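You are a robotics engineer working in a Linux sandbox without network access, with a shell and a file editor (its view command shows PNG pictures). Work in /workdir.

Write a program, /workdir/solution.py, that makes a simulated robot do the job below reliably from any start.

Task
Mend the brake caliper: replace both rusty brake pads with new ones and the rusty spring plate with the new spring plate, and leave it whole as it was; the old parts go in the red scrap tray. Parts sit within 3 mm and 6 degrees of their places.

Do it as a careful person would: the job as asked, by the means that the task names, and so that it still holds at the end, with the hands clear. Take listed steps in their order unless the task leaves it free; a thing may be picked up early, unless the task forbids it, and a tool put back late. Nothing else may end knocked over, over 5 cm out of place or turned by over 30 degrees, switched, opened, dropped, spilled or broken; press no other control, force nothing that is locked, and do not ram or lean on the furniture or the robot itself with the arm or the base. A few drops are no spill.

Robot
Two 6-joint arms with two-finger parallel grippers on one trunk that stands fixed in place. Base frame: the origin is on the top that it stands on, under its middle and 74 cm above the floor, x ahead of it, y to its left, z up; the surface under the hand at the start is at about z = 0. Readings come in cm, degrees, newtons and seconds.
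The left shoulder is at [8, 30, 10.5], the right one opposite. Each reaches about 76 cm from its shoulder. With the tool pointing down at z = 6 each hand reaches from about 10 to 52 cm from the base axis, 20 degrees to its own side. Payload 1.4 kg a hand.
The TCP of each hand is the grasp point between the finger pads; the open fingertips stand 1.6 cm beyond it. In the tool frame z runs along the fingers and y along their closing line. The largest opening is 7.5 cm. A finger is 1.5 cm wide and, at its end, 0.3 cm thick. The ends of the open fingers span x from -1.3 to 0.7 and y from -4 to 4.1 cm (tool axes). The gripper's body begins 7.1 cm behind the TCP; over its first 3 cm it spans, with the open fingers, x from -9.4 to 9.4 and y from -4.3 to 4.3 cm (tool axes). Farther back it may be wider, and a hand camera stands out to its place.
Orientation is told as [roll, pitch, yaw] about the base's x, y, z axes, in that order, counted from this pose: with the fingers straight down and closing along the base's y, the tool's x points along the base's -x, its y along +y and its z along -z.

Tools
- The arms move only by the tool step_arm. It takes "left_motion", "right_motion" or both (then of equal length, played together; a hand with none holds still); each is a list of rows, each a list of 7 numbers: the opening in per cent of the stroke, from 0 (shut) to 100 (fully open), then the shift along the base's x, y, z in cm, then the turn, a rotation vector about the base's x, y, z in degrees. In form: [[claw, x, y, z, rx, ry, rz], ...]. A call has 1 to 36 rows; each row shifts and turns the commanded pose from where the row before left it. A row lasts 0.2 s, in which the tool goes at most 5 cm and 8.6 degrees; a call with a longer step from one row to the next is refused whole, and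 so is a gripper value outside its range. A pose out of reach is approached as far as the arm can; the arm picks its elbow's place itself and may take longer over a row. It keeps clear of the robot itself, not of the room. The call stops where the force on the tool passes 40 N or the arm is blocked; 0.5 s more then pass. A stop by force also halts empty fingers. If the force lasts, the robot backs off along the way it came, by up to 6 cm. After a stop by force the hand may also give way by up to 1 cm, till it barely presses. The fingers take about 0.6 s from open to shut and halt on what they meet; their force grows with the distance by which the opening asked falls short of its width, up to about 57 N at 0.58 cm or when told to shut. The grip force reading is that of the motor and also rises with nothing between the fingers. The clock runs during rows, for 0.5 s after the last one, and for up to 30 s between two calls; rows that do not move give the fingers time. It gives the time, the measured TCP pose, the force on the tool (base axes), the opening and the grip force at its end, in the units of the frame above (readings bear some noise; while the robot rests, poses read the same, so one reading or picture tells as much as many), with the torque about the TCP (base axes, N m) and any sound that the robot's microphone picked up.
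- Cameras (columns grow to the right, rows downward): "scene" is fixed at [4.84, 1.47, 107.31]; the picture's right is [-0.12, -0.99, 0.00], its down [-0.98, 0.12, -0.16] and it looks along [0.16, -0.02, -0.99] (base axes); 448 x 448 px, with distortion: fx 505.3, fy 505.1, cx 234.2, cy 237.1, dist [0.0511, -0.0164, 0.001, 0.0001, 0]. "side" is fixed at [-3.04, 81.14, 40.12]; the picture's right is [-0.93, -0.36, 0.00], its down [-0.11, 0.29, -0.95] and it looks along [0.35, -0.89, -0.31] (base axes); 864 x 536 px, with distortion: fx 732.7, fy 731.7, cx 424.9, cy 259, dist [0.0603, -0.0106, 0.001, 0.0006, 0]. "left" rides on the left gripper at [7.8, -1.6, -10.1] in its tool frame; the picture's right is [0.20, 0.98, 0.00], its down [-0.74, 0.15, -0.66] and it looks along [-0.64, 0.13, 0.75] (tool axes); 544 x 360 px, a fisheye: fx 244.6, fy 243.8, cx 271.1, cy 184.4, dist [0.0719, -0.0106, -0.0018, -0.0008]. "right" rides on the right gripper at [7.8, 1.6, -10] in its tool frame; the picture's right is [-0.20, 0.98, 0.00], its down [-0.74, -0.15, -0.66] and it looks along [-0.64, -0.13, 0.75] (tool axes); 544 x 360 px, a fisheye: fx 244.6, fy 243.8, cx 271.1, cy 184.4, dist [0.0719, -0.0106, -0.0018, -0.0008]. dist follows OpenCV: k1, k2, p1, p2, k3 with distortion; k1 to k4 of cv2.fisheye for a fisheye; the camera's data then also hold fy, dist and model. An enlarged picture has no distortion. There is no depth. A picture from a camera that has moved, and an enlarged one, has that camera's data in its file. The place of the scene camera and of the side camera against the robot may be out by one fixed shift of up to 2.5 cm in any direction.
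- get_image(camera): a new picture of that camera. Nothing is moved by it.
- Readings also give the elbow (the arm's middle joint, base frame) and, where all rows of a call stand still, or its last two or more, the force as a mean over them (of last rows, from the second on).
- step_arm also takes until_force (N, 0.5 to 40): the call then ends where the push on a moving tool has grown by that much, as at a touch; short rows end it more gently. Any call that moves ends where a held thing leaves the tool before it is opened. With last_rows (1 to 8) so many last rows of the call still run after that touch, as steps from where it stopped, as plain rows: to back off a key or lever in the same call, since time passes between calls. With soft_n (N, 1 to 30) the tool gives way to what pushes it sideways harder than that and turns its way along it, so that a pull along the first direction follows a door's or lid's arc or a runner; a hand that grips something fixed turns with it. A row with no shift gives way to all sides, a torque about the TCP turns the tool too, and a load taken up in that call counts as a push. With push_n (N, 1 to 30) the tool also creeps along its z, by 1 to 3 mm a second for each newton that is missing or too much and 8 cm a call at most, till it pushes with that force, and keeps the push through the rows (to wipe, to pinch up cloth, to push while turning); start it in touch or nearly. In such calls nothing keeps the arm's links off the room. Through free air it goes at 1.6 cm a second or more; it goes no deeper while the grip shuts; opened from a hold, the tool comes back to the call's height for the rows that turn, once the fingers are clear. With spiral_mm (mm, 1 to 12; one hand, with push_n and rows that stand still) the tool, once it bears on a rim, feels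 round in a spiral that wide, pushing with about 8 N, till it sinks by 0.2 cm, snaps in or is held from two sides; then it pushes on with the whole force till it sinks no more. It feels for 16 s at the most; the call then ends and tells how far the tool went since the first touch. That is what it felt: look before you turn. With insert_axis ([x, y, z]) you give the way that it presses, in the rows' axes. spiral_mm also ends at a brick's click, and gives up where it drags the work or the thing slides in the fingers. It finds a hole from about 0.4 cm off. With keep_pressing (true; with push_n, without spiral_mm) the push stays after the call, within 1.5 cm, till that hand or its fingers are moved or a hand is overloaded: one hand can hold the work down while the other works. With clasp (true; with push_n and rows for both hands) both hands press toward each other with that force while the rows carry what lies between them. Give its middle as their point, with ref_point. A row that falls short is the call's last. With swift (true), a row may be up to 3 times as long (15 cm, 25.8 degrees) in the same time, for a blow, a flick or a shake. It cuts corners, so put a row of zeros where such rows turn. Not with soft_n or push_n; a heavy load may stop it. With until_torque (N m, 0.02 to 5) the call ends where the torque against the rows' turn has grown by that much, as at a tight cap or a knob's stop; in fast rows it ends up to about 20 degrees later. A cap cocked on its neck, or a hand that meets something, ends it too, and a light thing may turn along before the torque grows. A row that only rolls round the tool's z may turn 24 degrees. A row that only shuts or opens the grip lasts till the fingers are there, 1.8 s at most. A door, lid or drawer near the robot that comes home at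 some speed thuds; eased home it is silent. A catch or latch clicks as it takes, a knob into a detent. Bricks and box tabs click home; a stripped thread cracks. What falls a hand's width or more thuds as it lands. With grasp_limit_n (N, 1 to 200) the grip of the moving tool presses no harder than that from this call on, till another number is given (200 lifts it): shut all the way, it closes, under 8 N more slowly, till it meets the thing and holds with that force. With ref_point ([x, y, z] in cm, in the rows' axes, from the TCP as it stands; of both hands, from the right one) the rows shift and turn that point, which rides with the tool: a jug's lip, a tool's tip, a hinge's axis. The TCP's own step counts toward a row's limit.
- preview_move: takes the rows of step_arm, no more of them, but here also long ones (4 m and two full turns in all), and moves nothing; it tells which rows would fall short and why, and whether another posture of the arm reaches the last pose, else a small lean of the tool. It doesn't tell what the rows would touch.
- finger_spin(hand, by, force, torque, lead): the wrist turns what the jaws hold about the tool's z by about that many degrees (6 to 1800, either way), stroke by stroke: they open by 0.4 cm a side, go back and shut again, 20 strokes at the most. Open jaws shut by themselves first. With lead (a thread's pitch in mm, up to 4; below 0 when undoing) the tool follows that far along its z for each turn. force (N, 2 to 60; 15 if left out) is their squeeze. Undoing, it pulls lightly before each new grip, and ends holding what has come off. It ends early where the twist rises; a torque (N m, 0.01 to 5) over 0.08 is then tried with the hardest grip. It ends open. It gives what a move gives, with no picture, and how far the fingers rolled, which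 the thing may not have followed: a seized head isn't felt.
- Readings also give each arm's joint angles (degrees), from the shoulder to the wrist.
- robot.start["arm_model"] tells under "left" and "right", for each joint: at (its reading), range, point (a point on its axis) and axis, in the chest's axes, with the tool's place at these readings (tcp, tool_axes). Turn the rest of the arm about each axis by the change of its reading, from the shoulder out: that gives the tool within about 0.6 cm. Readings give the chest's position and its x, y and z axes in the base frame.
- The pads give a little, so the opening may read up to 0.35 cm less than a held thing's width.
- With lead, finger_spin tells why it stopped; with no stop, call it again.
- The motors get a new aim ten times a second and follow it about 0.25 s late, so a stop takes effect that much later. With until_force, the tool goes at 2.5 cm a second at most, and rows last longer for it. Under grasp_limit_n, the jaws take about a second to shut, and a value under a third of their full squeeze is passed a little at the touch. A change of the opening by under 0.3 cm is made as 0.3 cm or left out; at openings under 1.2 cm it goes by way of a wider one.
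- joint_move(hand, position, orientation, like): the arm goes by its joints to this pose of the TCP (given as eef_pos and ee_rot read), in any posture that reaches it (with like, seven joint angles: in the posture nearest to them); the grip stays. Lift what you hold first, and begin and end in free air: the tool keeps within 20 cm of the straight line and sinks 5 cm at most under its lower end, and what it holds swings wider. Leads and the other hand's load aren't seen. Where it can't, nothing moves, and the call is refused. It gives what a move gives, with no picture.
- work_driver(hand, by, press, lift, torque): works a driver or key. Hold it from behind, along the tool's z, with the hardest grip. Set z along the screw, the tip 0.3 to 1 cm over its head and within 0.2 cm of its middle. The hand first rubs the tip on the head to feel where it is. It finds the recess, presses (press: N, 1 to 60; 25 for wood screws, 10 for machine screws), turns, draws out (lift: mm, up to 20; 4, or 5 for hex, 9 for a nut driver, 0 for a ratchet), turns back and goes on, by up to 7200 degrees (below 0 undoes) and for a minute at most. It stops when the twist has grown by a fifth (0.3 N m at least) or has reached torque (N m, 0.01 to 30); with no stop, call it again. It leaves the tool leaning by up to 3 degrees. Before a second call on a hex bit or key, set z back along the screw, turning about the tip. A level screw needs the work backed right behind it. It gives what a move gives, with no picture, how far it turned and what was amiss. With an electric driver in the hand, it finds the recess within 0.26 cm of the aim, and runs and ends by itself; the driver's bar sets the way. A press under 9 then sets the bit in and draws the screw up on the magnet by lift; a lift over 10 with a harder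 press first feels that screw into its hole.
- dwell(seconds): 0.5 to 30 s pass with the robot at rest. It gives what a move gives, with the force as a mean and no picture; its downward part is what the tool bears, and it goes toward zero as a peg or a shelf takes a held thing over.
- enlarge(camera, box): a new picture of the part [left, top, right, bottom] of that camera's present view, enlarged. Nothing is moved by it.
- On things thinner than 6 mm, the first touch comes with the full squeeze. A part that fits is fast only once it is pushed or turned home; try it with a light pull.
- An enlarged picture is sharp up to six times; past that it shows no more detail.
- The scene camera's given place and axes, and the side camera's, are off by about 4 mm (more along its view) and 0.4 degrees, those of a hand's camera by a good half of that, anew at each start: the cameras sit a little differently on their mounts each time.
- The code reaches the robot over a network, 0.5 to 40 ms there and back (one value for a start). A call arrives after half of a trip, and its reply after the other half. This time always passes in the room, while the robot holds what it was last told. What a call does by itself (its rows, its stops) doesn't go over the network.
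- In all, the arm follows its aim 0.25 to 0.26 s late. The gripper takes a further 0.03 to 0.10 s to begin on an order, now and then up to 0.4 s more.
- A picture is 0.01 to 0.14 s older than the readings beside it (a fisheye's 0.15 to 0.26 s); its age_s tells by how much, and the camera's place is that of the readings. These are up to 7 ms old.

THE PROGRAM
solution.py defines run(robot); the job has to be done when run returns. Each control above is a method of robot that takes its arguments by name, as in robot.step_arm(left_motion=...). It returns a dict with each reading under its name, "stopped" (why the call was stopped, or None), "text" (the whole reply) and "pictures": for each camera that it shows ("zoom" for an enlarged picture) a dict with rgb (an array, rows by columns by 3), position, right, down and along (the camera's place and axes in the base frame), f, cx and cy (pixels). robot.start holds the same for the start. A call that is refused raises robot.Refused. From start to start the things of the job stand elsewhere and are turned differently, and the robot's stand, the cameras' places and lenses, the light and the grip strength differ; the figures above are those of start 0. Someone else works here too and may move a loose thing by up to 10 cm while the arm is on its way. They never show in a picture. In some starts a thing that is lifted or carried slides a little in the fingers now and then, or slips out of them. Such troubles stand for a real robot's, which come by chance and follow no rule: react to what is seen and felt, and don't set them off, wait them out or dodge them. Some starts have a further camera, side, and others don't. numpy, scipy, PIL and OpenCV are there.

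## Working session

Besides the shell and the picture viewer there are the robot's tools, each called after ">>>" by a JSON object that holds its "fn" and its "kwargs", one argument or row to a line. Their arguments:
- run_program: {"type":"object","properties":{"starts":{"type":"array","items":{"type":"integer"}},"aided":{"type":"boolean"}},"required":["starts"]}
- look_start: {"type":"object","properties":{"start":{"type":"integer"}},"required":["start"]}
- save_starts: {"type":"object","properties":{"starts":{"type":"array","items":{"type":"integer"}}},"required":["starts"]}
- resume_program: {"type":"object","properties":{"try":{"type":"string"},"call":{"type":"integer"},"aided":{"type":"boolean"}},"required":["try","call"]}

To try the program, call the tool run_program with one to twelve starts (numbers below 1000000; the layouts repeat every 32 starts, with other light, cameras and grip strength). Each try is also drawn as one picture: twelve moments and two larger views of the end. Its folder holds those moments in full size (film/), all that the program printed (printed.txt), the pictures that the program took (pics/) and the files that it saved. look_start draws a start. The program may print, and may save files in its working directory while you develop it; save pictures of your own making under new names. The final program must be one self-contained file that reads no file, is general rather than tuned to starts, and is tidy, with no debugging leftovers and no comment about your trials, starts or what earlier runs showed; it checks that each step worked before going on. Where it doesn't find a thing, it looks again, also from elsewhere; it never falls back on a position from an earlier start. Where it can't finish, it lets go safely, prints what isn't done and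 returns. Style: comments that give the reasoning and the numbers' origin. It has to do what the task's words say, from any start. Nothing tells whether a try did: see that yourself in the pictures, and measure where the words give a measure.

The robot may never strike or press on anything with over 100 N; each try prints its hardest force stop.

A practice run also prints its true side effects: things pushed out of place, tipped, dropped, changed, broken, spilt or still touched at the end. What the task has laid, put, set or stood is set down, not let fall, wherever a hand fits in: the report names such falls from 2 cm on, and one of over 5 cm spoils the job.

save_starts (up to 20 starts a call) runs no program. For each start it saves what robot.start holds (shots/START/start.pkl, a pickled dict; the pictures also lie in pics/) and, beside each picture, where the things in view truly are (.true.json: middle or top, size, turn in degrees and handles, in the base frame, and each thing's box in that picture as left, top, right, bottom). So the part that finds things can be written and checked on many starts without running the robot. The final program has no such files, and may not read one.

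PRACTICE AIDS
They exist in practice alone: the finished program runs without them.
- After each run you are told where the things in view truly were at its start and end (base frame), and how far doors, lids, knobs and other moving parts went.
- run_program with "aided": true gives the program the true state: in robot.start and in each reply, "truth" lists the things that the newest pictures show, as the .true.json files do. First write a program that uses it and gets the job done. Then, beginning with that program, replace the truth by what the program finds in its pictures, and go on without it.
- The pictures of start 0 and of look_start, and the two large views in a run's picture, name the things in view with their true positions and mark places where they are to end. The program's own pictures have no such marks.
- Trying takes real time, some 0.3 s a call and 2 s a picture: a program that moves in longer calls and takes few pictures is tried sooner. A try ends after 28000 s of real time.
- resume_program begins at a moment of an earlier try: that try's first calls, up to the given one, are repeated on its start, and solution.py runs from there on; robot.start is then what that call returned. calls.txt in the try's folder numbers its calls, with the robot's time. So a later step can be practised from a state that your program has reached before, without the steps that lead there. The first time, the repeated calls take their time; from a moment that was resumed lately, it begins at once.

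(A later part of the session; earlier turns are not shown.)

```bash
cd /workdir && cat src/e_track.py src/f_chain.py src/g_arm.py
```

```text
# ---------------------------------------------------------------------------
# Fitting shapes to pictures by their edges
# ---------------------------------------------------------------------------

def cast(things, dirs):
    """Depth, material and normal of what rays meet; things are (shape, pose in the camera's frame)."""
    depth, stuff, normal = np.full(len(dirs), np.inf), np.full(len(dirs), GREY), np.zeros((len(dirs), 3))
    for shape, T in things:
        d, plane = shape.cast(inv(T)[:3, 3], dirs @ T[:3, :3])
        hit = d < depth
        depth[hit], stuff[hit] = d[hit], shape.material[plane[hit]]
        normal[hit] = shape.planes[plane[hit], :3] @ T[:3, :3].T
    return depth, stuff, normal


class Edges:
    """Points along those edges of a shape that a picture should show."""

    def __init__(self, pic, shape, T, others=(), count=500):
        eye = inv(T)[:3, 3]
        facing = (shape.planes[:, :3] @ eye + shape.planes[:, 3] > 0)[shape.sides]
        normals = shape.planes[shape.sides, :3]
        sharp = (normals[:, 0] * normals[:, 1]).sum(1) < 0.88
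        ends = shape.ends[(facing[:, 0] != facing[:, 1]) | (facing.all(1) & sharp)]
        # Cut the edges finely, then thin the pieces in view out to an even spacing in the picture.
        a, b = shape.corners[ends[:, 0]], shape.corners[ends[:, 1]]
        length = np.linalg.norm(b - a, axis=1)
        away = max(norm(eye - shape.middle) - 0.5 * shape.radius, 6.0)
        pieces = np.ceil(length / max(3 * away / pic.f[0], 0.04)).astype(int)
        edge = np.repeat(np.arange(len(ends)), pieces)
        share = (np.arange(len(edge)) - np.repeat(np.cumsum(pieces) - pieces, pieces) + 0.5) / pieces[edge]
        step = (b - a)[edge]
        P = a[edge] + step * share[:, None]
        X = apply(T, P)
        uv = pic.pixels(X)
        tangent = pic.pixels(apply(T, P + step / pieces[edge, None])) - uv
        size = np.linalg.norm(tangent, axis=1) * (pic.inside(uv, 5) & (X[:, 2] > 1))
        spacing = max(size.sum() / (2.2 * count), 2.5)
        keep = np.flatnonzero(np.diff(np.floor(np.r_[0, np.cumsum(size)] / spacing)) > 0)
        P, X, uv, across = P[keep], X[keep], uv[keep], unit(tangent[keep, ::-1] * (1, -1))
        # An edge shows where nothing hides it and the two sides of it differ.
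        things, far = [(shape, T), *others], np.linalg.norm(X, axis=1)
        side = max(0.6, 0.02 * pic.f[0] / away)
        d0, s0, n0 = cast(things, pic.rays(uv - side * across))
        d1, s1, n1 = cast(things, pic.rays(uv + side * across))
        near = np.minimum(d0, d1)
        jump = np.maximum(d0, d1) > near + 0.5
        shows = (np.abs(near - far) < 0.1 + 5 * side * far / pic.f[0])
        shows &= jump | (s0 != s1) | ((n0 * n1).sum(1) < 0.88)
        self.P, self.uv, self.across = P[shows], uv[shows], across[shows]
        self.change, self.spacing = TINTS[s1[shows]] - TINTS[s0[shows]], spacing
        self.worth = np.where((s0 == RED) & (s1 == RED), 0.3, 1.0)[shows]  # the tray's inner edges are round and faint

    def strength(self, slope):
        """How well slopes (point, place, feature) across the edges suit the materials beside them."""
        hue = self.change[:, 1:]
        coloured = np.linalg.norm(hue, axis=1) > 0.25
        along = (slope[..., 1:] * unit(hue)[:, None].astype(np.float32)).sum(-1)
        light = np.abs(slope[..., 0])
        # Between colours, the hue must change the right way; elsewhere any change counts.
        by_hue = np.maximum(along + 0.25 * light, 0)
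        by_light = np.sqrt(light ** 2 + 0.3 * (slope[..., 1:] ** 2).sum(-1))
        return np.where(coloured[:, None], by_hue, 0.8 * by_light)

    def candidates(self, pic, reach, blur):
        """The offsets (pixels) and weights of the likely edges across each point."""
        step = max(0.5, blur / 2)
        at = np.arange(-np.ceil(reach / step) - 2, np.ceil(reach / step) + 3) * step
        line = self.uv[:, None] + at[None, :, None] * self.across[:, None]
        aside = (self.across[:, ::-1] * (1, -1) * min(0.33 * self.spacing, 3))[:, None]
        image = pic.features(blur)
        profile = sum(sample(image, line + k * aside) for k in (-1, 0, 1)) / 3
        s = self.strength((profile[:, 2:] - profile[:, :-2]) * (1.25 * (blur + 0.5) / step))
        left, mid, right = s[:, :-2], s[:, 1:-1], s[:, 2:]
        peak = (mid > left) & (mid >= right) & pic.inside(line[:, 2:-2], 1)
        offset = at[2:-2] + step * 0.5 * (left - right) / np.minimum(left - 2 * mid + right, -1e-9)
        weight = np.where(peak, mid ** 2 / (mid ** 2 + 0.12 ** 2), 0)
        best = np.argsort(-weight, axis=1)[:, :6]
        return np.take_along_axis(np.where(peak, offset, 0), best, 1), np.take_along_axis(weight, best, 1)

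    def rates(self, pic, T):
        """Pixels by which each edge goes across itself per unit of the six shifts and turns of pose T."""
        base = pic.pixels(apply(T, self.P))
        moved = [pic.pixels(apply(T @ twist(d), self.P)) - base for d in np.eye(6) * 0.01]
        return np.stack([(m * self.across).sum(1) for m in moved], 1) / 0.01

    def best_shift(self, pic, reach, blur):
        """The shift in the picture that lays the most edges on seen ones."""
        image, across = pic.features(blur), self.across.astype(np.float32)
        gx, gy = (cv2.Sobel(image, cv2.CV_32F, k, 1 - k) * (0.31 * (blur + 0.5)) for k in (1, 0))
        a = np.arange(-np.ceil(reach / blur), np.ceil(reach / blur) + 1) * blur
        shifts = np.stack(np.meshgrid(a, a), -1).reshape(-1, 2)
        uv = self.uv[:, None] + shifts
        s = self.strength(sample(gx, uv) * across[:, :1, None] + sample(gy, uv) * across[:, 1:, None]) ** 2
        score = np.average(s / (s + 0.15 ** 2) * pic.inside(uv), 0, self.worth)
        return shifts[score.argmax()], score.max()


def doubt(sizes, about=np.eye(4)):
    """The covariance of a pose whose shifts and turns have these doubts in the frame 'about' of its own."""
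    R, A = about[:3, :3], np.zeros((6, 6))
    A[:3, :3] = A[3:, 3:] = R
    A[:3, 3:] = np.radians(np.cross(about[:3, 3], R.T).T)
    return A @ np.diag(np.square(sizes)) @ A.T


class Fit:
    """A shape's pose T, as fitted to a picture from a guess.

    slack: how far off (cm) the guess may be. prior: the covariance of the guess in the shape's own
    six shifts and turns. others: (shape, pose) of what may hide it or lie behind it.
    score is the share of its edges that the picture shows; spread the covariance of the pose.
    """

    def __init__(self, pic, shape, guess, others, slack, prior):
        self.T, self.score, self.count, self.spread = guess, 0.0, 0, prior
        first = T = inv(pic.T) @ guess
        others = [(s, inv(pic.T) @ M) for s, M in others]
        scale = pic.f[0] / norm(apply(T, shape.middle))
        finest = max(1.0, 0.025 * scale)  # the models are true to about 0.025 cm
        width, stiffness = max(0.5 * slack * scale, finest), np.linalg.inv(self.spread)
        if width > 4 * finest:
            edges, blur = Edges(pic, shape, T, others, 300), max(1.5, width / 8)
            if len(edges.P) < 12:
                return
            shift, _ = edges.best_shift(pic, 2 * width, blur)
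            middle = edges.P.mean(0)
            rate = (pic.pixels(apply(T, middle + 0.01 * np.eye(3))) - pic.pixels(apply(T, middle))).T / 0.01
            gain = self.spread[:3, :3] @ rate.T
            T = T @ pose(gain @ np.linalg.solve(rate @ gain + np.eye(2), shift))
            width = max(3 * blur, 2 * finest)
        for w in np.geomspace(width, finest, 2 + int(2 * np.log(width / finest))):
            edges = Edges(pic, shape, T, others, 800)
            if len(edges.P) < 12:
                return
            offset, weight = edges.candidates(pic, 2.5 * w, round(max(0.7, w / 3), 1))
            J, x, strayed = edges.rates(pic, T), np.zeros(6), gap(np.eye(4), inv(first) @ T)
            for k in range(6):
                like = weight * np.exp(-0.5 * ((offset - (J @ x)[:, None]) / (w * (1 - 0.07 * k))) ** 2)
                total = like.sum(1)
                seen = (like * offset).sum(1) / (total + 1e-9)
                belief = total / (total + 0.15) / (10 * w * w)  # some ten neighbours err together
                H = J.T @ (J * belief[:, None]) + stiffness
                x = np.linalg.solve(H, J.T @ (belief * seen) - stiffness @ strayed)
            T = T @ twist(x)
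        self.T, self.count, self.spread = pic.T @ T, len(J), np.linalg.inv(H)
        self.score = np.average(like.max(1), weights=edges.worth)


# ---------------------------------------------------------------------------
# An arm's geometry
# ---------------------------------------------------------------------------

JOINTS = [0, 1, 3, 4, 5, 6]  # the third of the seven readings is no joint


def read_pose(reply, side):
    R = Rotation.from_euler("xyz", reply[side + "_ee_rot"], degrees=True).as_matrix()
    return pose(reply[side + "_eef_pos"], R @ DOWN)


class Chain:
    def __init__(self, start, side):
        model, chest = start["arm_model"][side], pose(start["chest position"], square(np.array(start["chest axes"]).T))
        self.home = np.array(model["at"])[JOINTS]
        self.low, self.high = np.array(model["range"])[JOINTS].T
        self.low[2] = 30  # the elbow is straight at 14 degrees, and near there the robot's rows fall short
        self.points = apply(chest, np.array(model["point"])[JOINTS])
        self.axes = unit(np.array(model["axis"])[JOINTS]) @ chest[:3, :3].T
        self.rest = chest @ pose(model["tcp"], square(np.array(model["tool_axes"]).T))
        self.base = self.points[0]

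    def mounted(self, M, zero):
        """The same arm on a mount that is off by M, with joints that read less than they are by 'zero'."""
        other = copy.copy(self)
        other.points, other.axes, other.rest = apply(M, self.points), self.axes @ M[:3, :3].T, M @ self.rest
        other.low, other.high = self.low + zero, self.high + zero
        return other

    def walk(self, q):
        """The tool's pose, and each joint's point and axis, at joint angles q."""
        R, p, points, axes = np.eye(3), np.zeros(3), [], []
        for point, axis, angle in zip(self.points, self.axes, q - self.home):
            points.append(R @ point + p)
            axes.append(R @ axis)
            R = R @ rot(axis * angle)
            p = points[-1] - R @ point
        return pose(p, R) @ self.rest, np.array(points), np.array(axes)

    def forward(self, q):
        return self.walk(q)[0]

    def margin(self, q):
        return np.minimum(q - self.low, self.high - q).min()

    def solve(self, T, q=None):
        """Joint angles for pose T, and their least distance from a limit (very low if out of reach)."""
        if q is None:
            q = self.home.copy()
            to, was = T[:3, 3] - 24 * T[:3, 2] - self.base, self.rest[:3, 3] - self.base
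            q[0] += np.degrees(np.arctan2(to[1], to[0]) - np.arctan2(was[1], was[0])) * self.axes[0, 2]
        q = np.array(q, float)
        for _ in range(30):
            F, points, axes = self.walk(q)
            d = gap(F, T)
            miss = np.r_[d[:3], 20 * np.radians(d[3:])]  # a radian counts as the hand's length
            if norm(miss) < 0.005:
                q -= 360 * np.round((q - (self.low + self.high) / 2) / 360)
                return q, self.margin(q)
            J = np.vstack([np.cross(axes, F[:3, 3] - points).T, 20 * axes.T])
            step = np.degrees(np.linalg.solve(J.T @ J + 0.3 * np.eye(6), J.T @ miss))
            q += step * min(1, 30 / np.abs(step).max())
        return q, -90.0


# ---------------------------------------------------------------------------
# The working arm: its calibration and its moves
# ---------------------------------------------------------------------------

class Trouble(Exception):
    """A step did not go as meant."""


EMPTY = 0.15  # shut fingers that read less than this hold nothing
# Degrees by which friction keeps each joint behind its aim; the aim leads by as much.
LAG = np.array([0.09, 0.19, 0.17, 0.6, 0.6, 0.63])
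# Degrees by which the play in its gear keeps each link behind its motor.
PLAY = np.array([0.13, 0.03, 0.02, 0.01, 0.06, 0.05])
# Degrees per N m by which each motor stays behind its aim, and by which each link stays behind its motor.
YIELD = 1 / np.array([5.3, 5.3, 5.3, 0.24, 0.24, 0.24])
FLEX = np.array([0.07, 0.07, 0.07, 0.26, 0.3, 0.3])
# The unknowns of the calibration, and their doubt before the first picture: the joints' zeros,
# the give of the outer four per N m of weight, the arm's mount, the camera's mount, and the
# x, y and yaw of the caliper, which is bolted down and so serves as the yardstick.
ZERO, GIVE, MOUNT, EYE, MARK = slice(0, 6), slice(6, 10), slice(10, 16), slice(16, 22), slice(22, 25)
DOUBT = np.array([1.5, 1.5, 1.5, 2.5, 2.5, 2.5, 0.15, 0.25, 0.3, 0.3, 0.7, 0.7, 0.7, 1, 1, 0.5,
                  0.2, 0.25, 0.3, 0.22, 0.22, 0.22, 5, 5, 10])


class Arm:
    """Poses and joint angles given to and by this class are the true ones, not the readings."""

    def __init__(self, robot, side):
        self.robot, self.side = robot, side
        self.chain, self.real = Chain(robot.start, side), Chain(robot.start, side)
        self.error, self.doubt = np.zeros(25), np.diag(DOUBT ** 2)
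        self.error[GIVE] = 0.1, 0.4, 0.5, 0.8
        self.drift, self.effort, self.heading = np.zeros(6), np.zeros(6), np.zeros(6)
        self.burden, self.opening, self.rested, self.aligned = (0.0, np.zeros(3)), STROKE, True, False
        self.take(robot.start)
        self.aim = read_pose(robot.start, side)
        self.lens = Picture(robot.start["pictures"][side])
        self.eye = inv(self.aim) @ self.lens.T

    def locate(self, read):
        self.reading = self.chain.solve(read, self.reading)[0]
        self.q = self.reading + self.bend(self.reading, self.error)
        self.T = self.real.forward(self.q)

    def take(self, reply):
        self.reading = np.array(reply[self.side + "_joint angles"])[JOINTS]
        self.locate(read_pose(reply, self.side))
        self.width = reply[self.side + "_finger_gap"]
        self.force = np.array(reply[self.side + "_ft_force"])
        self.text = reply["text"]

    # -- calibration

    def torque(self, q):
        """What the motors exert beyond the arm's own weight; burden is a held thing's weight and its middle."""
        T, points, axes = self.chain.walk(q)
        return self.effort + np.cross(axes, apply(T, self.burden[1]) - points)[:, 2] * self.burden[0] / 100

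    def bend(self, q, error):
        """True less read joint angles."""
        T, points, axes = self.chain.walk(q)
        # Rough middles and masses (kg) of the forearm, the two wrist motors and the hand.
        middles = np.array([(points[2] + points[3]) / 2, points[3], points[4], T[:3, 3] - 11 * T[:3, 2]])
        weights = np.outer([0.9, 0.4, 0.35, 0.8], (0, 0, -0.1))
        load = [axes[j] @ np.cross(middles[j - 2:] - points[j], weights[j - 2:]).sum(0) for j in range(2, 6)]
        return error[ZERO] + np.r_[0, 0, error[GIVE] * load] - FLEX * self.torque(q) - PLAY * self.heading

    def camera(self, error):
        q = self.reading + self.bend(self.reading, error)
        return twist(error[MOUNT]) @ self.chain.forward(q) @ self.eye @ twist(error[EYE])

    def learn(self, pic, fit, is_mark):
        """A Kalman step from a fit of the caliper, or of a thing that stands level on the bench."""
        seen = inv(pic.T) @ fit.T
        level = flat(*fit.T[:2, 3], yaw_of(fit.T))

        def miss(error):
            return gap(np.eye(4), inv(flat(*error[MARK]) if is_mark else level) @ self.camera(error) @ seen)

        # The model is not exact, so what was learnt in other postures counts for a little less.
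        self.doubt[ZERO, ZERO] += np.diag(np.square(0.1 * LAG))
        r = miss(self.error)
        J = np.stack([miss(self.error + 0.01 * d) - r for d in np.eye(25)], 1) / 0.01
        # Play in the joints leaves about 0.04 cm and 0.15 degrees unexplained.
        noise = fit.spread + np.diag(np.square([0.04] * 3 + [0.15] * 3))
        if not is_mark:
            noise += np.diag([1e4, 1e4, 0, 0, 0, 1e4])
        weight = np.linalg.inv(J @ self.doubt @ J.T + noise)
        if r @ weight @ r > 60:  # far beyond chance for six numbers: a wrong fit
            return False
        gain = self.doubt @ J.T @ weight
        self.error, self.doubt = self.error - gain @ r, self.doubt - gain @ J @ self.doubt
        self.real = self.chain.mounted(twist(self.error[MOUNT]), self.error[ZERO])
        self.locate(self.chain.forward(self.reading))
        pic.T = self.camera(self.error)
        fit.T = pic.T @ seen
        return True

    def picture(self, points=None):
        if not self.rested:  # the soft joints creep on, and a picture is a quarter of a second old
            self.take(self.robot.dwell(seconds=0.7))
            self.rested = True
        pic = shoot(self.robot, self.side, self.lens, self.camera(self.error), points)
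        self.locate(pic.T @ inv(self.eye))
        pic.T = self.camera(self.error)
        return pic

    # -- moves

    def send(self, steps):
        rows = [[100 * self.opening / STROKE, *map(float, d)] for d in steps]
        for i in range(0, len(rows), 36):
            reply = self.robot.step_arm(**{self.side + "_motion": rows[i:i + 36]})
            self.take(reply)
            self.rested = False
            stop = reply["stopped"] or ("out of reach" in self.text and "a row was out of reach")
            if stop:  # the next rows then count from where the tool is
                self.aim, self.effort = read_pose(reply, self.side), np.zeros(6)
                self.locate(self.aim)
                raise Trouble(f"the move was stopped: {stop}")
        if self.burden[0] and self.width < EMPTY:
            raise Trouble("the part has left the hand")

    def jaws(self, opening):
        self.opening = opening
        self.send([np.zeros(6)])

    def play(self, path, rest=0, effort=np.zeros(6)):
        """Go through joint angles, a row each, and rest for some rows; effort is torque to exert besides."""
        steps, last, travel, self.effort = [], self.q, np.zeros(6), effort
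        for q in path:
            travel = np.clip(travel + q - last, -0.4, 0.4)
            self.heading = np.clip(self.heading + (q - last) / 0.15, -1, 1)
            lead = LAG * np.tanh(travel / 0.2) + self.drift + YIELD * self.torque(q)
            aim = self.chain.forward(q - self.bend(q, self.error) + lead)
            d = gap(self.aim, aim)
            n = int(max(norm(d[:3]) / 4.9, norm(d[3:]) / 8.5)) + 1
            steps += [d / n] * n
            self.aim, last = aim, q
        self.send(steps + [np.zeros(6)] * rest)

    def sail(self, path, rest=0):
        """Play a path through free air; its miss at the end is partly lasting, and is allowed for from then on."""
        self.play(path, rest)
        if norm(gap(self.real.forward(path[-1]), self.T)[:3]) > 1.5:  # more than friction and sag explain
            raise Trouble("something is in the way")
        self.drift = np.clip(self.drift + 0.35 * (path[-1] - self.q), -1, 1)

    def bear(self, R, force, point):
        """Exert a pure force at a point of the tool, from where it is, while holding its axes at R.

        The wrist is so soft that a plain lead of the aim would tip the hand by a degree a newton.
        """
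        at = apply(self.T, point)
        q = self.angles(pose(at - R @ point, R))
        _, points, axes = self.real.walk(q)
        self.play([q], rest=1, effort=np.cross(axes, at - points) @ force / 100)

    def angles(self, T, near=None):
        q, margin = self.real.solve(T, self.q if near is None else near)
        if margin < 0.5:
            raise Trouble("a pose is out of reach")
        return q

    def glide(self, *goals, pace=1.0, rest=0):
        """Straight lines through poses, at about 'pace' cm a row."""
        path, last = [self.q], self.T
        for goal in goals:
            d = gap(last, goal)
            n = int(max(norm(d[:3]), norm(d[3:]) / 3) / pace) + 1
            for k in range(1, n + 1):
                path.append(self.angles(nudge(last, d * k / n), path[-1]))
            last = goal
        self.sail(path[1:], rest)

    def travel(self, corners, pace):
        """Straight lines in joint space, starting and ending gently."""
        corners = np.array([self.q, *corners])
        length = np.r_[0, np.cumsum(np.abs(np.diff(corners, axis=0) * (1.3, 1.3, 1, 1, 1, 0.6)).max(1) + 1e-6)]
        n = int(length[-1] / pace) + 3
        at = np.cumsum(np.minimum(np.minimum(np.arange(1, n + 1), np.arange(n, 0, -1)), 3))
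        self.sail(np.stack([np.interp(at / at[-1] * length[-1], length, c) for c in corners.T], 1), rest=1)

    def settle(self, goal, tolerance=0.1, point=(0, 0, 0)):
        """In free air, go to a pose, and correct until a point that rides with the tool is where it should be."""
        for _ in range(5):
            self.glide(goal)
            if norm(apply(goal, point) - apply(self.T, point)) < tolerance and norm(gap(goal, self.T)[3:]) < 0.7:
                break

    def push(self, start, shift, step, give):
        """Go from a pose along a line, a step a call; stop where the tool stays behind by more than 'give'."""
        n = int(np.ceil(norm(shift) / step))
        for k in range(1, n + 1):
            goal = pose(np.multiply(shift, k / n)) @ start
            self.play([self.angles(goal)])
            if gap(self.T, goal)[:3] @ unit(shift) > give:
                return False
        return True

    def drive(self, R, point, way, length):
        """Move a point of the tool along 'way' against a tight fit, with a force that grows until it yields.

        It ends after 'length', at a snap or at the most force that the soft wrist can lead by, and
        gives the force that it has come to.
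        """
        start, gone, force = apply(self.T, point), 0.0, 6.0
        for _ in range(40):
            self.bear(R, force * way, point)
            step = (apply(self.T, point) - start) @ way - gone
            gone += step
            if gone > length or force > 27 or "snap" in self.text or "pop" in self.text:
                break
            force = max(1.0, force + (2 if step < 0.08 else 2.5 * (0.45 - step)))
        return force
```

```bash
cd /workdir && cat src/h_plan.py src/i_find.py src/i_hunt.py
```

```text
# ---------------------------------------------------------------------------
# Keeping clear
# ---------------------------------------------------------------------------

FINGER_POINTS = [finger.outline(0.4) for finger in FINGERS]
PALM_POINTS = np.vstack([PALM.outline(1.5), CAMERA.outline(1.5)])


def hand_points(width):
    return np.vstack([FINGER_POINTS[0] + (0, width / 2, 0), FINGER_POINTS[1] - (0, width / 2, 0), PALM_POINTS])


def hand_shapes(T, width):
    """What of the hand can hide things from its camera."""
    return [(FINGERS[0], T @ move(y=width / 2)), (FINGERS[1], T @ move(y=-width / 2)), (PALM, T)]


def rod(a, b, radius):
    """A solid around a line, for the robot's own links."""
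    ball = radius * unit([v for v in itertools.product((-1, 0, 1), repeat=3) if any(v)])
    return [(GREY, np.vstack([ball + a, ball + b]))]


def arm_shape(arm):
    T, joints, _ = arm.real.walk(arm.q)
    line = [joints[0] * (1, 1, 0), *joints[1:], T[:3, 3]]
    return Shape(sum((rod(a, b, 6) for a, b in zip(line, line[1:])), []))


FOOT, POLE = Shape(rod((0, 0, 0), (0, 0, 5), 6.5)), Shape(rod((0, 0, 0), (0, 0, 100), 3))  # the trunk


def distance(P, obstacles, enough, radius=0.0):
    """The least distance of balls at P from the obstacles, counted up to 'enough'."""
    least, radius = enough, np.broadcast_to(radius, len(P))
    for shape, T in obstacles:
        local = (P - T[:3, 3]) @ T[:3, :3]
        near = np.maximum(shape.low - local, local - shape.high).max(1) - radius < least
        if near.any():
            least = min(least, (shape.distance(local[near]) - radius[near]).min())
    return least


class Planner:
    """Where the working arm may go among the things whose places are known."""

    def __init__(self, arm, things):
        self.arm, self.things, self.fixed = arm, things, [(FOOT, np.eye(4))]
        self.held, self.grip = None, None  # the thing in the hand, and its pose in the tool's frame

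    def obstacles(self, *without):
        known = [t for t in self.things if t.T is not None and t is not self.held and t not in without]
        return [(t.shape, t.T) for t in known] + self.fixed + [(POLE, np.eye(4))]

    @staticmethod
    def moving(width, load):
        return hand_points(width) if load is None else np.vstack([hand_points(width), load])

    def room(self, q, width, obstacles, load=None, enough=3.0):
        """The least distance of the arm, and of points that it carries, from the obstacles, the bench and itself."""
        T, joints, axes = self.arm.real.walk(q)
        hand = apply(T, self.moving(width, load))
        # The links are 8 cm thick; the wrist's yaw motor stands out along its axis.
        links = np.vstack([np.linspace(joints[1], joints[2], 6)[2:], np.linspace(joints[2], joints[3], 7),
                           joints[4] + 1.5 * axes[4]])
        P, radius = np.vstack([hand, links]), np.r_[np.zeros(len(hand)), np.full(len(links), 4.5)]
        own = np.vstack([np.linspace(joints[1], joints[2], 7), joints[0] - (0, 0, 3), joints[0]])
        itself = cdist(hand[::3], own).min() - 5.0
        bench = (P[:, 2] - radius).min() + 0.3  # its height is known well, so fingertips may come close
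        return distance(P, obstacles, min(enough, itself, bench), radius)

    def allows(self, poses, width, without=(), load=None, room=0.3, margin=3.0):
        """Whether the arm reaches all these poses, that far from its joints' limits and from the other things."""
        qs = []
        for T in poses:
            q, spare = self.arm.real.solve(T, qs[-1] if qs else None)
            if spare < margin:
                return False
            qs.append(q)
        obstacles = self.obstacles(*without)
        return all(self.room(q, width, obstacles, load, room) >= room for q in qs)

    def load(self):
        return None if self.held is None else apply(self.grip, self.held.points)

    def bearing(self, p):
        to = np.asarray(p)[:2] - self.arm.real.base[:2]
        return np.degrees(np.arctan2(to[1], to[0]))

    def raised(self, q, height, radius=None):
        """Joint angles with the tool at least that high, and that far out, leaning outward as far as the wrist needs."""
        T = self.arm.real.forward(q)
        heading, out = rot((0, 0, self.bearing(T[:3, 3]))), radius - norm(T[:2, 3] - self.arm.real.base[:2]) if radius else 0
        if T[2, 3] >= height and out == 0:
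            return q
        for lean in range(0, 50, 7):
            up = pose((*T[:2, 3], max(height, T[2, 3])) + out * heading[:, 0], rot(-lean * heading[:, 1]) @ T[:3, :3])
            solved, margin = self.arm.real.solve(up, q)
            if margin > 3:
                return solved
        return None

    def route(self, start, goal):
        """Corners of a free way between joint angles, or None; it goes up, over and down."""
        width, load, obstacles = max(self.arm.opening, self.arm.width), self.load(), self.obstacles()
        ends = [self.room(q, width, obstacles, load) for q in (start, goal)]
        low = min(self.arm.real.forward(q)[2, 3] for q in (start, goal))
        far = norm(gap(*map(self.arm.real.forward, (start, goal)))[:2]) > 8
        # Long ways lead over the tallest loose things (9.2 cm), as these may have been moved.
        level = 12 + (2 if load is None else max(2, load[:, 2].max())) if far else low
        best, best_spare = None, -1.5
        for radius, height in itertools.product((None, 28, 22, 38), level + np.array([0, 3, 6, 10, 14])):
            corners = [start, self.raised(start, height, radius), self.raised(goal, height, radius), goal]
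            if any(q is None for q in corners):
                continue
            qs = np.vstack([np.linspace(a, b, int(np.abs(b - a).max() / 2.5) + 2) for a, b in zip(corners, corners[1:])])
            P = np.array([self.arm.real.forward(q)[:3, 3] for q in qs])
            # Near its ends a way cannot have more room than the ends have.
            wanted = np.minimum(2.0, np.minimum(*[end + 0.25 * np.linalg.norm(P - p, axis=1) - 0.3
                                                  for end, p in zip(ends, P[[0, -1]])]))
            room = np.array([self.room(q, width, obstacles, load, 2.0) for q in qs])
            if (room >= wanted - 1e-6).all():
                return corners[1:]
            if (room - wanted).min() > best_spare and (room > np.minimum(wanted - 0.2, 0.3)).all():
                best, best_spare = corners[1:], (room - wanted).min()
        return best

    def detours(self, start, goal):
        """Free ways: the direct one, then those by way of a high pose where the hand has room to turn about."""
        yield self.route(start, goal)
        for bearing in (self.bearing(self.arm.real.forward(goal)[:3, 3]), 0):
            hub = self.arm.real.solve(flat(*self.arm.real.base[:2], bearing) @ tool((24, 0, 26), 0, 32))[0]
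            there, back = self.route(start, hub), self.route(hub, goal)
            yield there and back and there + back

    def eased(self, T, point=None, axis=None):
        """Pose T, tipped about a point no more than the wrist needs to reach it; about a given axis if that serves."""
        point = T[:3, 3] if point is None else point
        outward = -rot((0, 0, self.bearing(point)))[:, 1]
        axes = [outward] if axis is None else [axis * np.sign(axis @ outward), outward]
        for axis, angle in itertools.product(axes, range(0, 41, 4)):
            tipped = pose(point) @ turn(*angle * axis) @ pose(-point) @ T
            if self.arm.real.solve(tipped)[1] > 4:
                return tipped
        return T

    def reaches(self, T):
        """Go to a pose if there is a free way; tells whether there was."""
        q, margin = self.arm.real.solve(T)
        corners = margin > 0.5 and next(filter(None, self.detours(self.arm.q, q)), None)
        if corners:
            self.arm.travel(corners, pace=7 if self.held is None else 5)
        return bool(corners)

    def go(self, T):
        if not self.reaches(T):
            raise Trouble("no free way was found")

    def facing(self, target, away, spin, out, aside):
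        """The pose that has a target 'away' cm beyond the fingers, with the hand spun and leaning so; if it is free."""
        R = rot((0, 0, self.bearing(target))) @ rot((aside, -out, 0)) @ rot((0, 0, spin)) @ DOWN
        T = pose(target - away * R[:, 2], R)
        q, margin = self.arm.real.solve(T)
        return T if margin > 4 and self.room(q, STROKE, self.obstacles(), self.load()) > 2.5 else None

    def vantage(self, target, away, spin=0, out=22, aside=0):
        """A free pose that faces the target, as nearly in that way as can be had."""
        for more, less, farther in [(0, 1, 0), (8, 1, 0), (0, 0.7, 2), (16, 0.7, 0), (8, 0.4, 4), (25, 0.4, 4),
                                    (-10, 0, 4), (15, 0, 8), (35, 0, 8)]:
            T = self.facing(target, away + farther, spin * less, out + more, aside * less)
            if T is not None:
                return T
        return None


# ---------------------------------------------------------------------------
# Searching a picture
# ---------------------------------------------------------------------------

CELL = 0.5  # the bench is mapped in cells of this size, as far as the arms reach
GRID = np.stack(np.meshgrid(np.arange(0, 78, CELL), np.arange(-66, 66, CELL), indexing="ij"), -1)


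def cell_of(p):
    index = np.clip((p[..., :2] - GRID[0, 0]) / CELL, 0, np.subtract(GRID.shape[:2], 1)).astype(int)
    return index[..., 0], index[..., 1]


def mean_over(values, size):
    return ndimage.uniform_filter(values.astype(np.float32), int(size / CELL), mode="constant")


class TopView:
    """What a picture shows at a height above each cell of the bench, where no known thing is in the way."""

    def __init__(self, pic, height, known):
        X = apply(inv(pic.T), np.dstack([GRID, np.full(GRID.shape[:2], height)]))
        uv, self.seen = pic.pixels(X), X[..., 2] > 1
        self.seen &= pic.inside(uv)
        self.seen[self.seen] = np.isinf(cast([(s, inv(pic.T) @ T) for s, T in known], unit(X[self.seen]))[0])
        self.seen = ndimage.binary_erosion(self.seen, iterations=2)
        image = pic.features(1.0)
        slope = np.hypot(*(cv2.Sobel(image[..., 0], cv2.CV_32F, k, 1 - k) / 8 for k in (0, 1)))
        # The bench fills most of the view; it is grey and its blotches and shadows have soft edges.
        look, self.steep = sample(image, uv), -unit(X) @ pic.T[2, :3]
        if self.seen.any():
            look -= np.median(look[self.seen & (self.steep >= np.median(self.steep[self.seen]))], axis=0)
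        self.hue, self.sharp = look[..., 1:], sample(cv2.dilate(slope, np.ones((3, 3))), uv) > 0.04
        self.grey = np.linalg.norm(self.hue, axis=-1) < 0.2
        self.bare = self.seen & self.grey & ~self.sharp & (np.abs(look[..., 0]) < 0.5)

    def clear(self):
        """The largest unbroken bare stretch that is seen from above; edges cut the floor and the leaflet off from it."""
        labels, _ = ndimage.label(self.bare & (self.steep > 0.6))
        return labels == 1 + np.bincount(labels.ravel(), minlength=2)[1:].argmax()

    def bareness(self, size):
        """The share of bare bench in what is seen of a square around each cell."""
        return mean_over(self.bare, size) / (mean_over(self.seen, size) + 0.02)

    def seeds(self, colour, size):
        """Places, the likeliest first, where something of that colour and size stands on bare bench."""
        if colour == STEEL:
            match = self.sharp & self.grey
        else:  # shade takes much of a colour's strength, but leaves its hue
            hue = TINTS[colour, 1:]
            match = (unit(self.hue) @ unit(hue) > 0.93) & (self.hue @ hue > 0.35 * hue @ hue)
        amount, share = mean_over(mean_over(match * self.seen, size), size / 2), self.bareness(2 * size + 6)
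        peaks = (amount == ndimage.maximum_filter(amount, int(1.5 * size / CELL))) & (amount > 0.03) & (share > 0.15)
        spots = GRID[peaks][np.argsort(-(amount * share ** 2)[peaks])]
        return [p for k, p in enumerate(spots) if k == 0 or cdist([p], spots[:k]).min() > size / 2]


def sweep(pic, shape, rests, turns, spot, others, slack, prior):
    """The best fit of a shape that rests in one of these poses, turned by up to 'turns', within 'slack' of a spot."""
    to_camera, options = inv(pic.T), []
    hiding = [(s, to_camera @ T) for s, T in others]
    for rest in rests:
        middle = np.r_[spot, apply(rest, shape.middle)[2]]
        scale = pic.f[0] / norm(middle - pic.T[:3, 3])
        for yaw in np.arange(0, turns, 60 / shape.radius):  # a step moves the shape's rim by a centimetre
            T = flat(*spot, yaw) @ rest
            edges = Edges(pic, shape, to_camera @ T, hiding, 120)
            if len(edges.P) > 25:
                shift, score = edges.best_shift(pic, slack * scale, round(max(1.0, 0.2 * scale), 1))
                moved = pic.on_level(pic.project(middle) + shift, middle[2]) - middle
                options.append((-score, len(options), pose(moved) @ T))
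    fits = [Fit(pic, shape, T, others, 0.5, doubt(prior, inv(T) @ pose(apply(T, shape.middle))))
            for _, _, T in sorted(options)[:5]]
    return max(fits, key=lambda fit: fit.score, default=None)


# ---------------------------------------------------------------------------
# Searching several pictures at once, for a part that may lie anyhow
# ---------------------------------------------------------------------------

# How pale and how rich each material's hue comes out in the pictures, as shares of that in TINTS.
PALEST, RICHEST = np.array([(0, 0), (0.55, 0.9), (0.25, 0.65), (0.45, 0.9), (0.72, 1.15),
                            (0, 0), (0, 0), (0.55, 1.25), (0.55, 1)], np.float32).T


def grown(mask, radius):
    return cv2.dilate(mask.astype(np.uint8), np.ones((2 * int(radius) + 1,) * 2, np.uint8)) > 0


class Clues:
    """What each pixel says, from -1 to 1, for a material being there that the known things do not explain.

    Only what is above the cells of 'ground' counts; against the clutter beyond them, only colours do.
    """

    def __init__(self, pic, known, spot, ground):
        self.pic, self.known, self.scale = pic, known, pic.f[0] / norm(spot - pic.T[:3, 3])
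        uv = np.stack(np.meshgrid(np.arange(pic.w), np.arange(pic.h)), -1)
        rays, (h, w) = pic.rays(uv[::2, ::2]), uv.shape[:2]
        depth, stuff, _ = cast([(shape, inv(pic.T) @ T) for shape, T in known], rays.reshape(-1, 3))
        depth, stuff, steep = (a.reshape(rays.shape[:2]).repeat(2, 0).repeat(2, 1)[:h, :w]
                               for a in (depth, stuff, -rays @ pic.T[2, :3]))
        bench, inside = np.isinf(depth), pic.inside(uv) & (steep > 0.3)
        backed = ground[cell_of(pic.on_level(uv, 0))] | ~bench
        inside &= backed | ground[cell_of(pic.on_level(uv, PAD_HEIGHT))]
        self.depth = np.minimum(depth, pic.T[2, 3] / np.maximum(steep, 0.3)) * inside
        image = pic.features(max(0.7, 0.03 * self.scale))
        plain = image[bench & inside & backed]
        look = image - (np.median(plain, axis=0) if len(plain) > 3000 else TINTS[GREY])
        light, hue = look[..., 0], look[..., 1:]
        # How far each pixel's hue is from each material's, which glare washes out; and from those expected near it.
        own, glare = TINTS[:, 1:], np.interp(light, (0, 0.25), (1, 0.55))[..., None]
        strength = np.clip(hue @ own.T / ((own ** 2).sum(1) + 1e-6), glare * PALEST, RICHEST)
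        off = np.linalg.norm(hue[:, :, None] - strength[..., None] * own, axis=-1).transpose(2, 0, 1)
        near = np.array([grown(stuff == k, 1 + 0.25 * self.scale) for k in range(len(TINTS))])
        self.says = np.clip((np.where(near, off, 0.3).min(0) - off) / 0.12, -1, 1).astype(np.float32)
        # Steel has the bench's hue, but stands out from it in small bright and dark patches.
        size = 2 * int(1.5 * self.scale) + 1
        even = cv2.medianBlur(np.clip(128 + 60 * light, 0, 255).astype(np.uint8), size) / 60 - 128 / 60
        stands_out = np.clip(np.abs(light - even) / 0.1 - 1, -0.7, 1)
        self.says[STEEL] = np.minimum(self.says[STEEL] + stands_out * ~grown(~bench, 0.25 * self.scale), 1)
        self.says[BLACK] = np.minimum(np.clip((-light - 0.5) / 0.25, -1, 1), ~near[BLACK])
        self.says = np.clip(self.says, -1, 1) * inside
        self.says[[GREY, STEEL, BLACK]] *= backed

    def maps(self, blur):
        return np.array([cv2.GaussianBlur(says, (0, 0), blur * self.scale) for says in self.says])

    def weigh(self, maps, skin, R, p):
        """For many poses at once: what the pixels say that a part's faces would cover."""
        (P, normals, stuff), pic = skin, self.pic
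        R, p = (pic.T[:3, :3].T @ R).astype(np.float32), apply(inv(pic.T), p).astype(np.float32)
        X, normals = P @ R.transpose(0, 2, 1) + p[:, None], normals @ R.transpose(0, 2, 1)
        far = np.linalg.norm(X, axis=-1)
        u, v = np.clip(np.round(pic.pixels(X)), 0, (pic.w - 1, pic.h - 1)).astype(int).transpose(2, 0, 1)
        facing = np.maximum(-(normals * X).sum(-1) / far, 0)
        return (facing * (far < self.depth[v, u] + 0.3) * maps[stuff, v, u]).mean(1)

    def guesses(self, skin, R):
        """Places for a part at each turn R: one of its points on a pixel of its material, not far off the surface there."""
        P, _, stuff = skin
        k, found = CHANCE.integers(len(P), size=len(R)), np.full((len(R), 3), np.inf)
        for material in set(stuff):
            (v, u), chosen = np.nonzero(self.says[material] > 0.6), stuff[k] == material
            if len(u):
                i = CHANCE.integers(len(u), size=chosen.sum())
                far = self.depth[v[i], u[i]] - CHANCE.exponential(2.0, len(i))
                found[chosen] = apply(self.pic.T, self.pic.rays(np.c_[u[i], v[i]]) * far[:, None])
        return found - (R @ P[k, :, None])[..., 0]


def unlike(order, R, p, apart, count):
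    """The first poses in that order that lie apart from all before them; a turn counts at a radius of 3 cm."""
    marks, kept = np.c_[p, 2 * R.reshape(-1, 9)], []
    for k in order:
        if not kept or np.linalg.norm(marks[kept] - marks[k], axis=1).min() > apart:
            kept.append(k)
            if len(kept) == count:
                break
    return kept


class Hunt:
    """The search for a part's pose in the clues of several pictures."""

    def __init__(self, looks, part):
        self.looks, self.part, self.middle, self.maps = looks, part, pose(part.shape.middle), {}
        P, normals, stuff = part.shape.skin(260)
        self.skin = (P - part.shape.middle).astype(np.float32), normals.astype(np.float32), stuff

    def weigh(self, R, p, blur):
        """How well the colours suit the part at these turns and middles; about 0.2 where all of them do."""
        if blur not in self.maps:
            self.maps[blur] = [look.maps(blur) for look in self.looks]
        says = [look.weigh(maps, self.skin, R, p) for look, maps in zip(self.looks, self.maps[blur])]
        sunk = np.maximum(-(R[:, 2] @ self.skin[0].T + p[:, 2:]).min(1) - 0.2, 0)  # into the bench
        return np.mean(says, 0) - 0.05 * sunk

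    def by_colour(self, spot, reach):
        """Poses within reach of a spot that suit the colours, the best first.

        Many guesses are shaken at random, ever more finely, and the worse ones dropped as they go.
        """
        rests, count = np.array(self.part.rests)[:, :3, :3], 12000 * len(self.looks)
        R = Rotation.from_quat(CHANCE.normal(size=(count, 4))).as_matrix()
        level = Rotation.from_rotvec(np.outer(CHANCE.uniform(0, 2 * np.pi, count // 2), UP)).as_matrix()
        R[::2] = level @ CHANCE.choice(rests, count // 2)
        p = np.vstack([look.guesses(self.skin, some) for look, some in zip(self.looks, np.split(R, len(self.looks)))])
        keep = CHANCE.permutation(np.flatnonzero(np.linalg.norm(p[:, :2] - spot[:2], axis=1) < reach))[:8000]
        if not len(keep):
            return []
        R, p = R[keep], p[keep]
        for blur, survivors, shakes in [(0.5, 500, 12), (0.3, 150, 25), (0.15, 50, 40), (0.07, 20, 50)]:
            score = self.weigh(R, p, blur)
            keep = unlike(np.argsort(-score), R, p, 1.5 if survivors < 200 else 0.8, survivors)
            R, p, score = R[keep], p[keep], score[keep]
            for _ in range(shakes):
                step = CHANCE.normal(size=(2, len(p), 3)) * CHANCE.exponential(blur, (2, len(p), 1))
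                R2, p2 = Rotation.from_rotvec(step[0] / 3).as_matrix() @ R, p + step[1]
                new = self.weigh(R2, p2, blur)
                better = new > score
                R[better], p[better], score[better] = R2[better], p2[better], new[better]
        return [pose(p[k], R[k]) @ inv(self.middle) for k in unlike(np.argsort(-score), R, p, 1.5, 8)]

    def by_edges(self, T):
        """The share of the part's edges that the pictures show, and its pose, after fits to all of them in turn.

        Any straight edge suits a part of the outline, so the share is cut where the colours speak against the pose.
        """
        spread, fits = doubt([0.5] * 3 + [8] * 3, self.middle), []
        sway = doubt([0.12] * 3 + [0.4] * 3, self.middle)  # by which the arm's calibration errs from view to view
        for slack, look in itertools.product((0.7, 0.3), self.looks):
            fits.append(Fit(look.pic, self.part.shape, T, look.known, slack, spread + sway))
            T, spread = fits[-1].T, fits[-1].spread
        # Some edges suit by chance, so a pose that shows only a few counts for less.
        last = fits[-len(self.looks):]
        share = sum(fit.score * fit.count for fit in last) / (sum(fit.count for fit in last) + 40)
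        colour = self.weigh(T[None, :3, :3], (T @ self.middle)[None, :3, 3], 0.07)[0]
        return share * np.interp(colour, (-0.05, 0, 0.05), (0.3, 0.8, 1)), T

    def best(self, spot, likely):
        """The score and pose of the best fit: at one of the likely poses, or anyhow near a spot."""
        shape, hunted = self.part.shape, self.by_colour(spot, 10)
        found = [self.by_edges(T) for T in likely + hunted]
        for look, p in zip(self.looks, [apply(T, shape.middle) for T in hunted[:1]] + [spot]):
            if max(score for score, _ in found) < 0.5:
                fit = sweep(look.pic, shape, self.part.rests, 360, p[:2], look.known, 5, [1, 1, 0.5, 3, 3, 6])
                found += [self.by_edges(fit.T)] if fit else []
        # A fit often ends beside the right pose, or with the part the wrong way round.
        for k in range(60):
            found.sort(key=lambda f: -f[0])
            if found[0][0] > 0.5 and k > 5:
                break
            over = turn(*90 * CHANCE.integers(1, 4) * CHANCE.choice(np.eye(3))) if k % 2 else np.eye(4)
            shaken = twist(CHANCE.normal(size=6) * np.r_[0.15 * (shape.high - shape.low), 7, 7, 7]) @ over
            found.append(self.by_edges(found[k // 2 % 3][1] @ self.middle @ shaken @ inv(self.middle)))
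        return max(found, key=lambda f: f[0])
```

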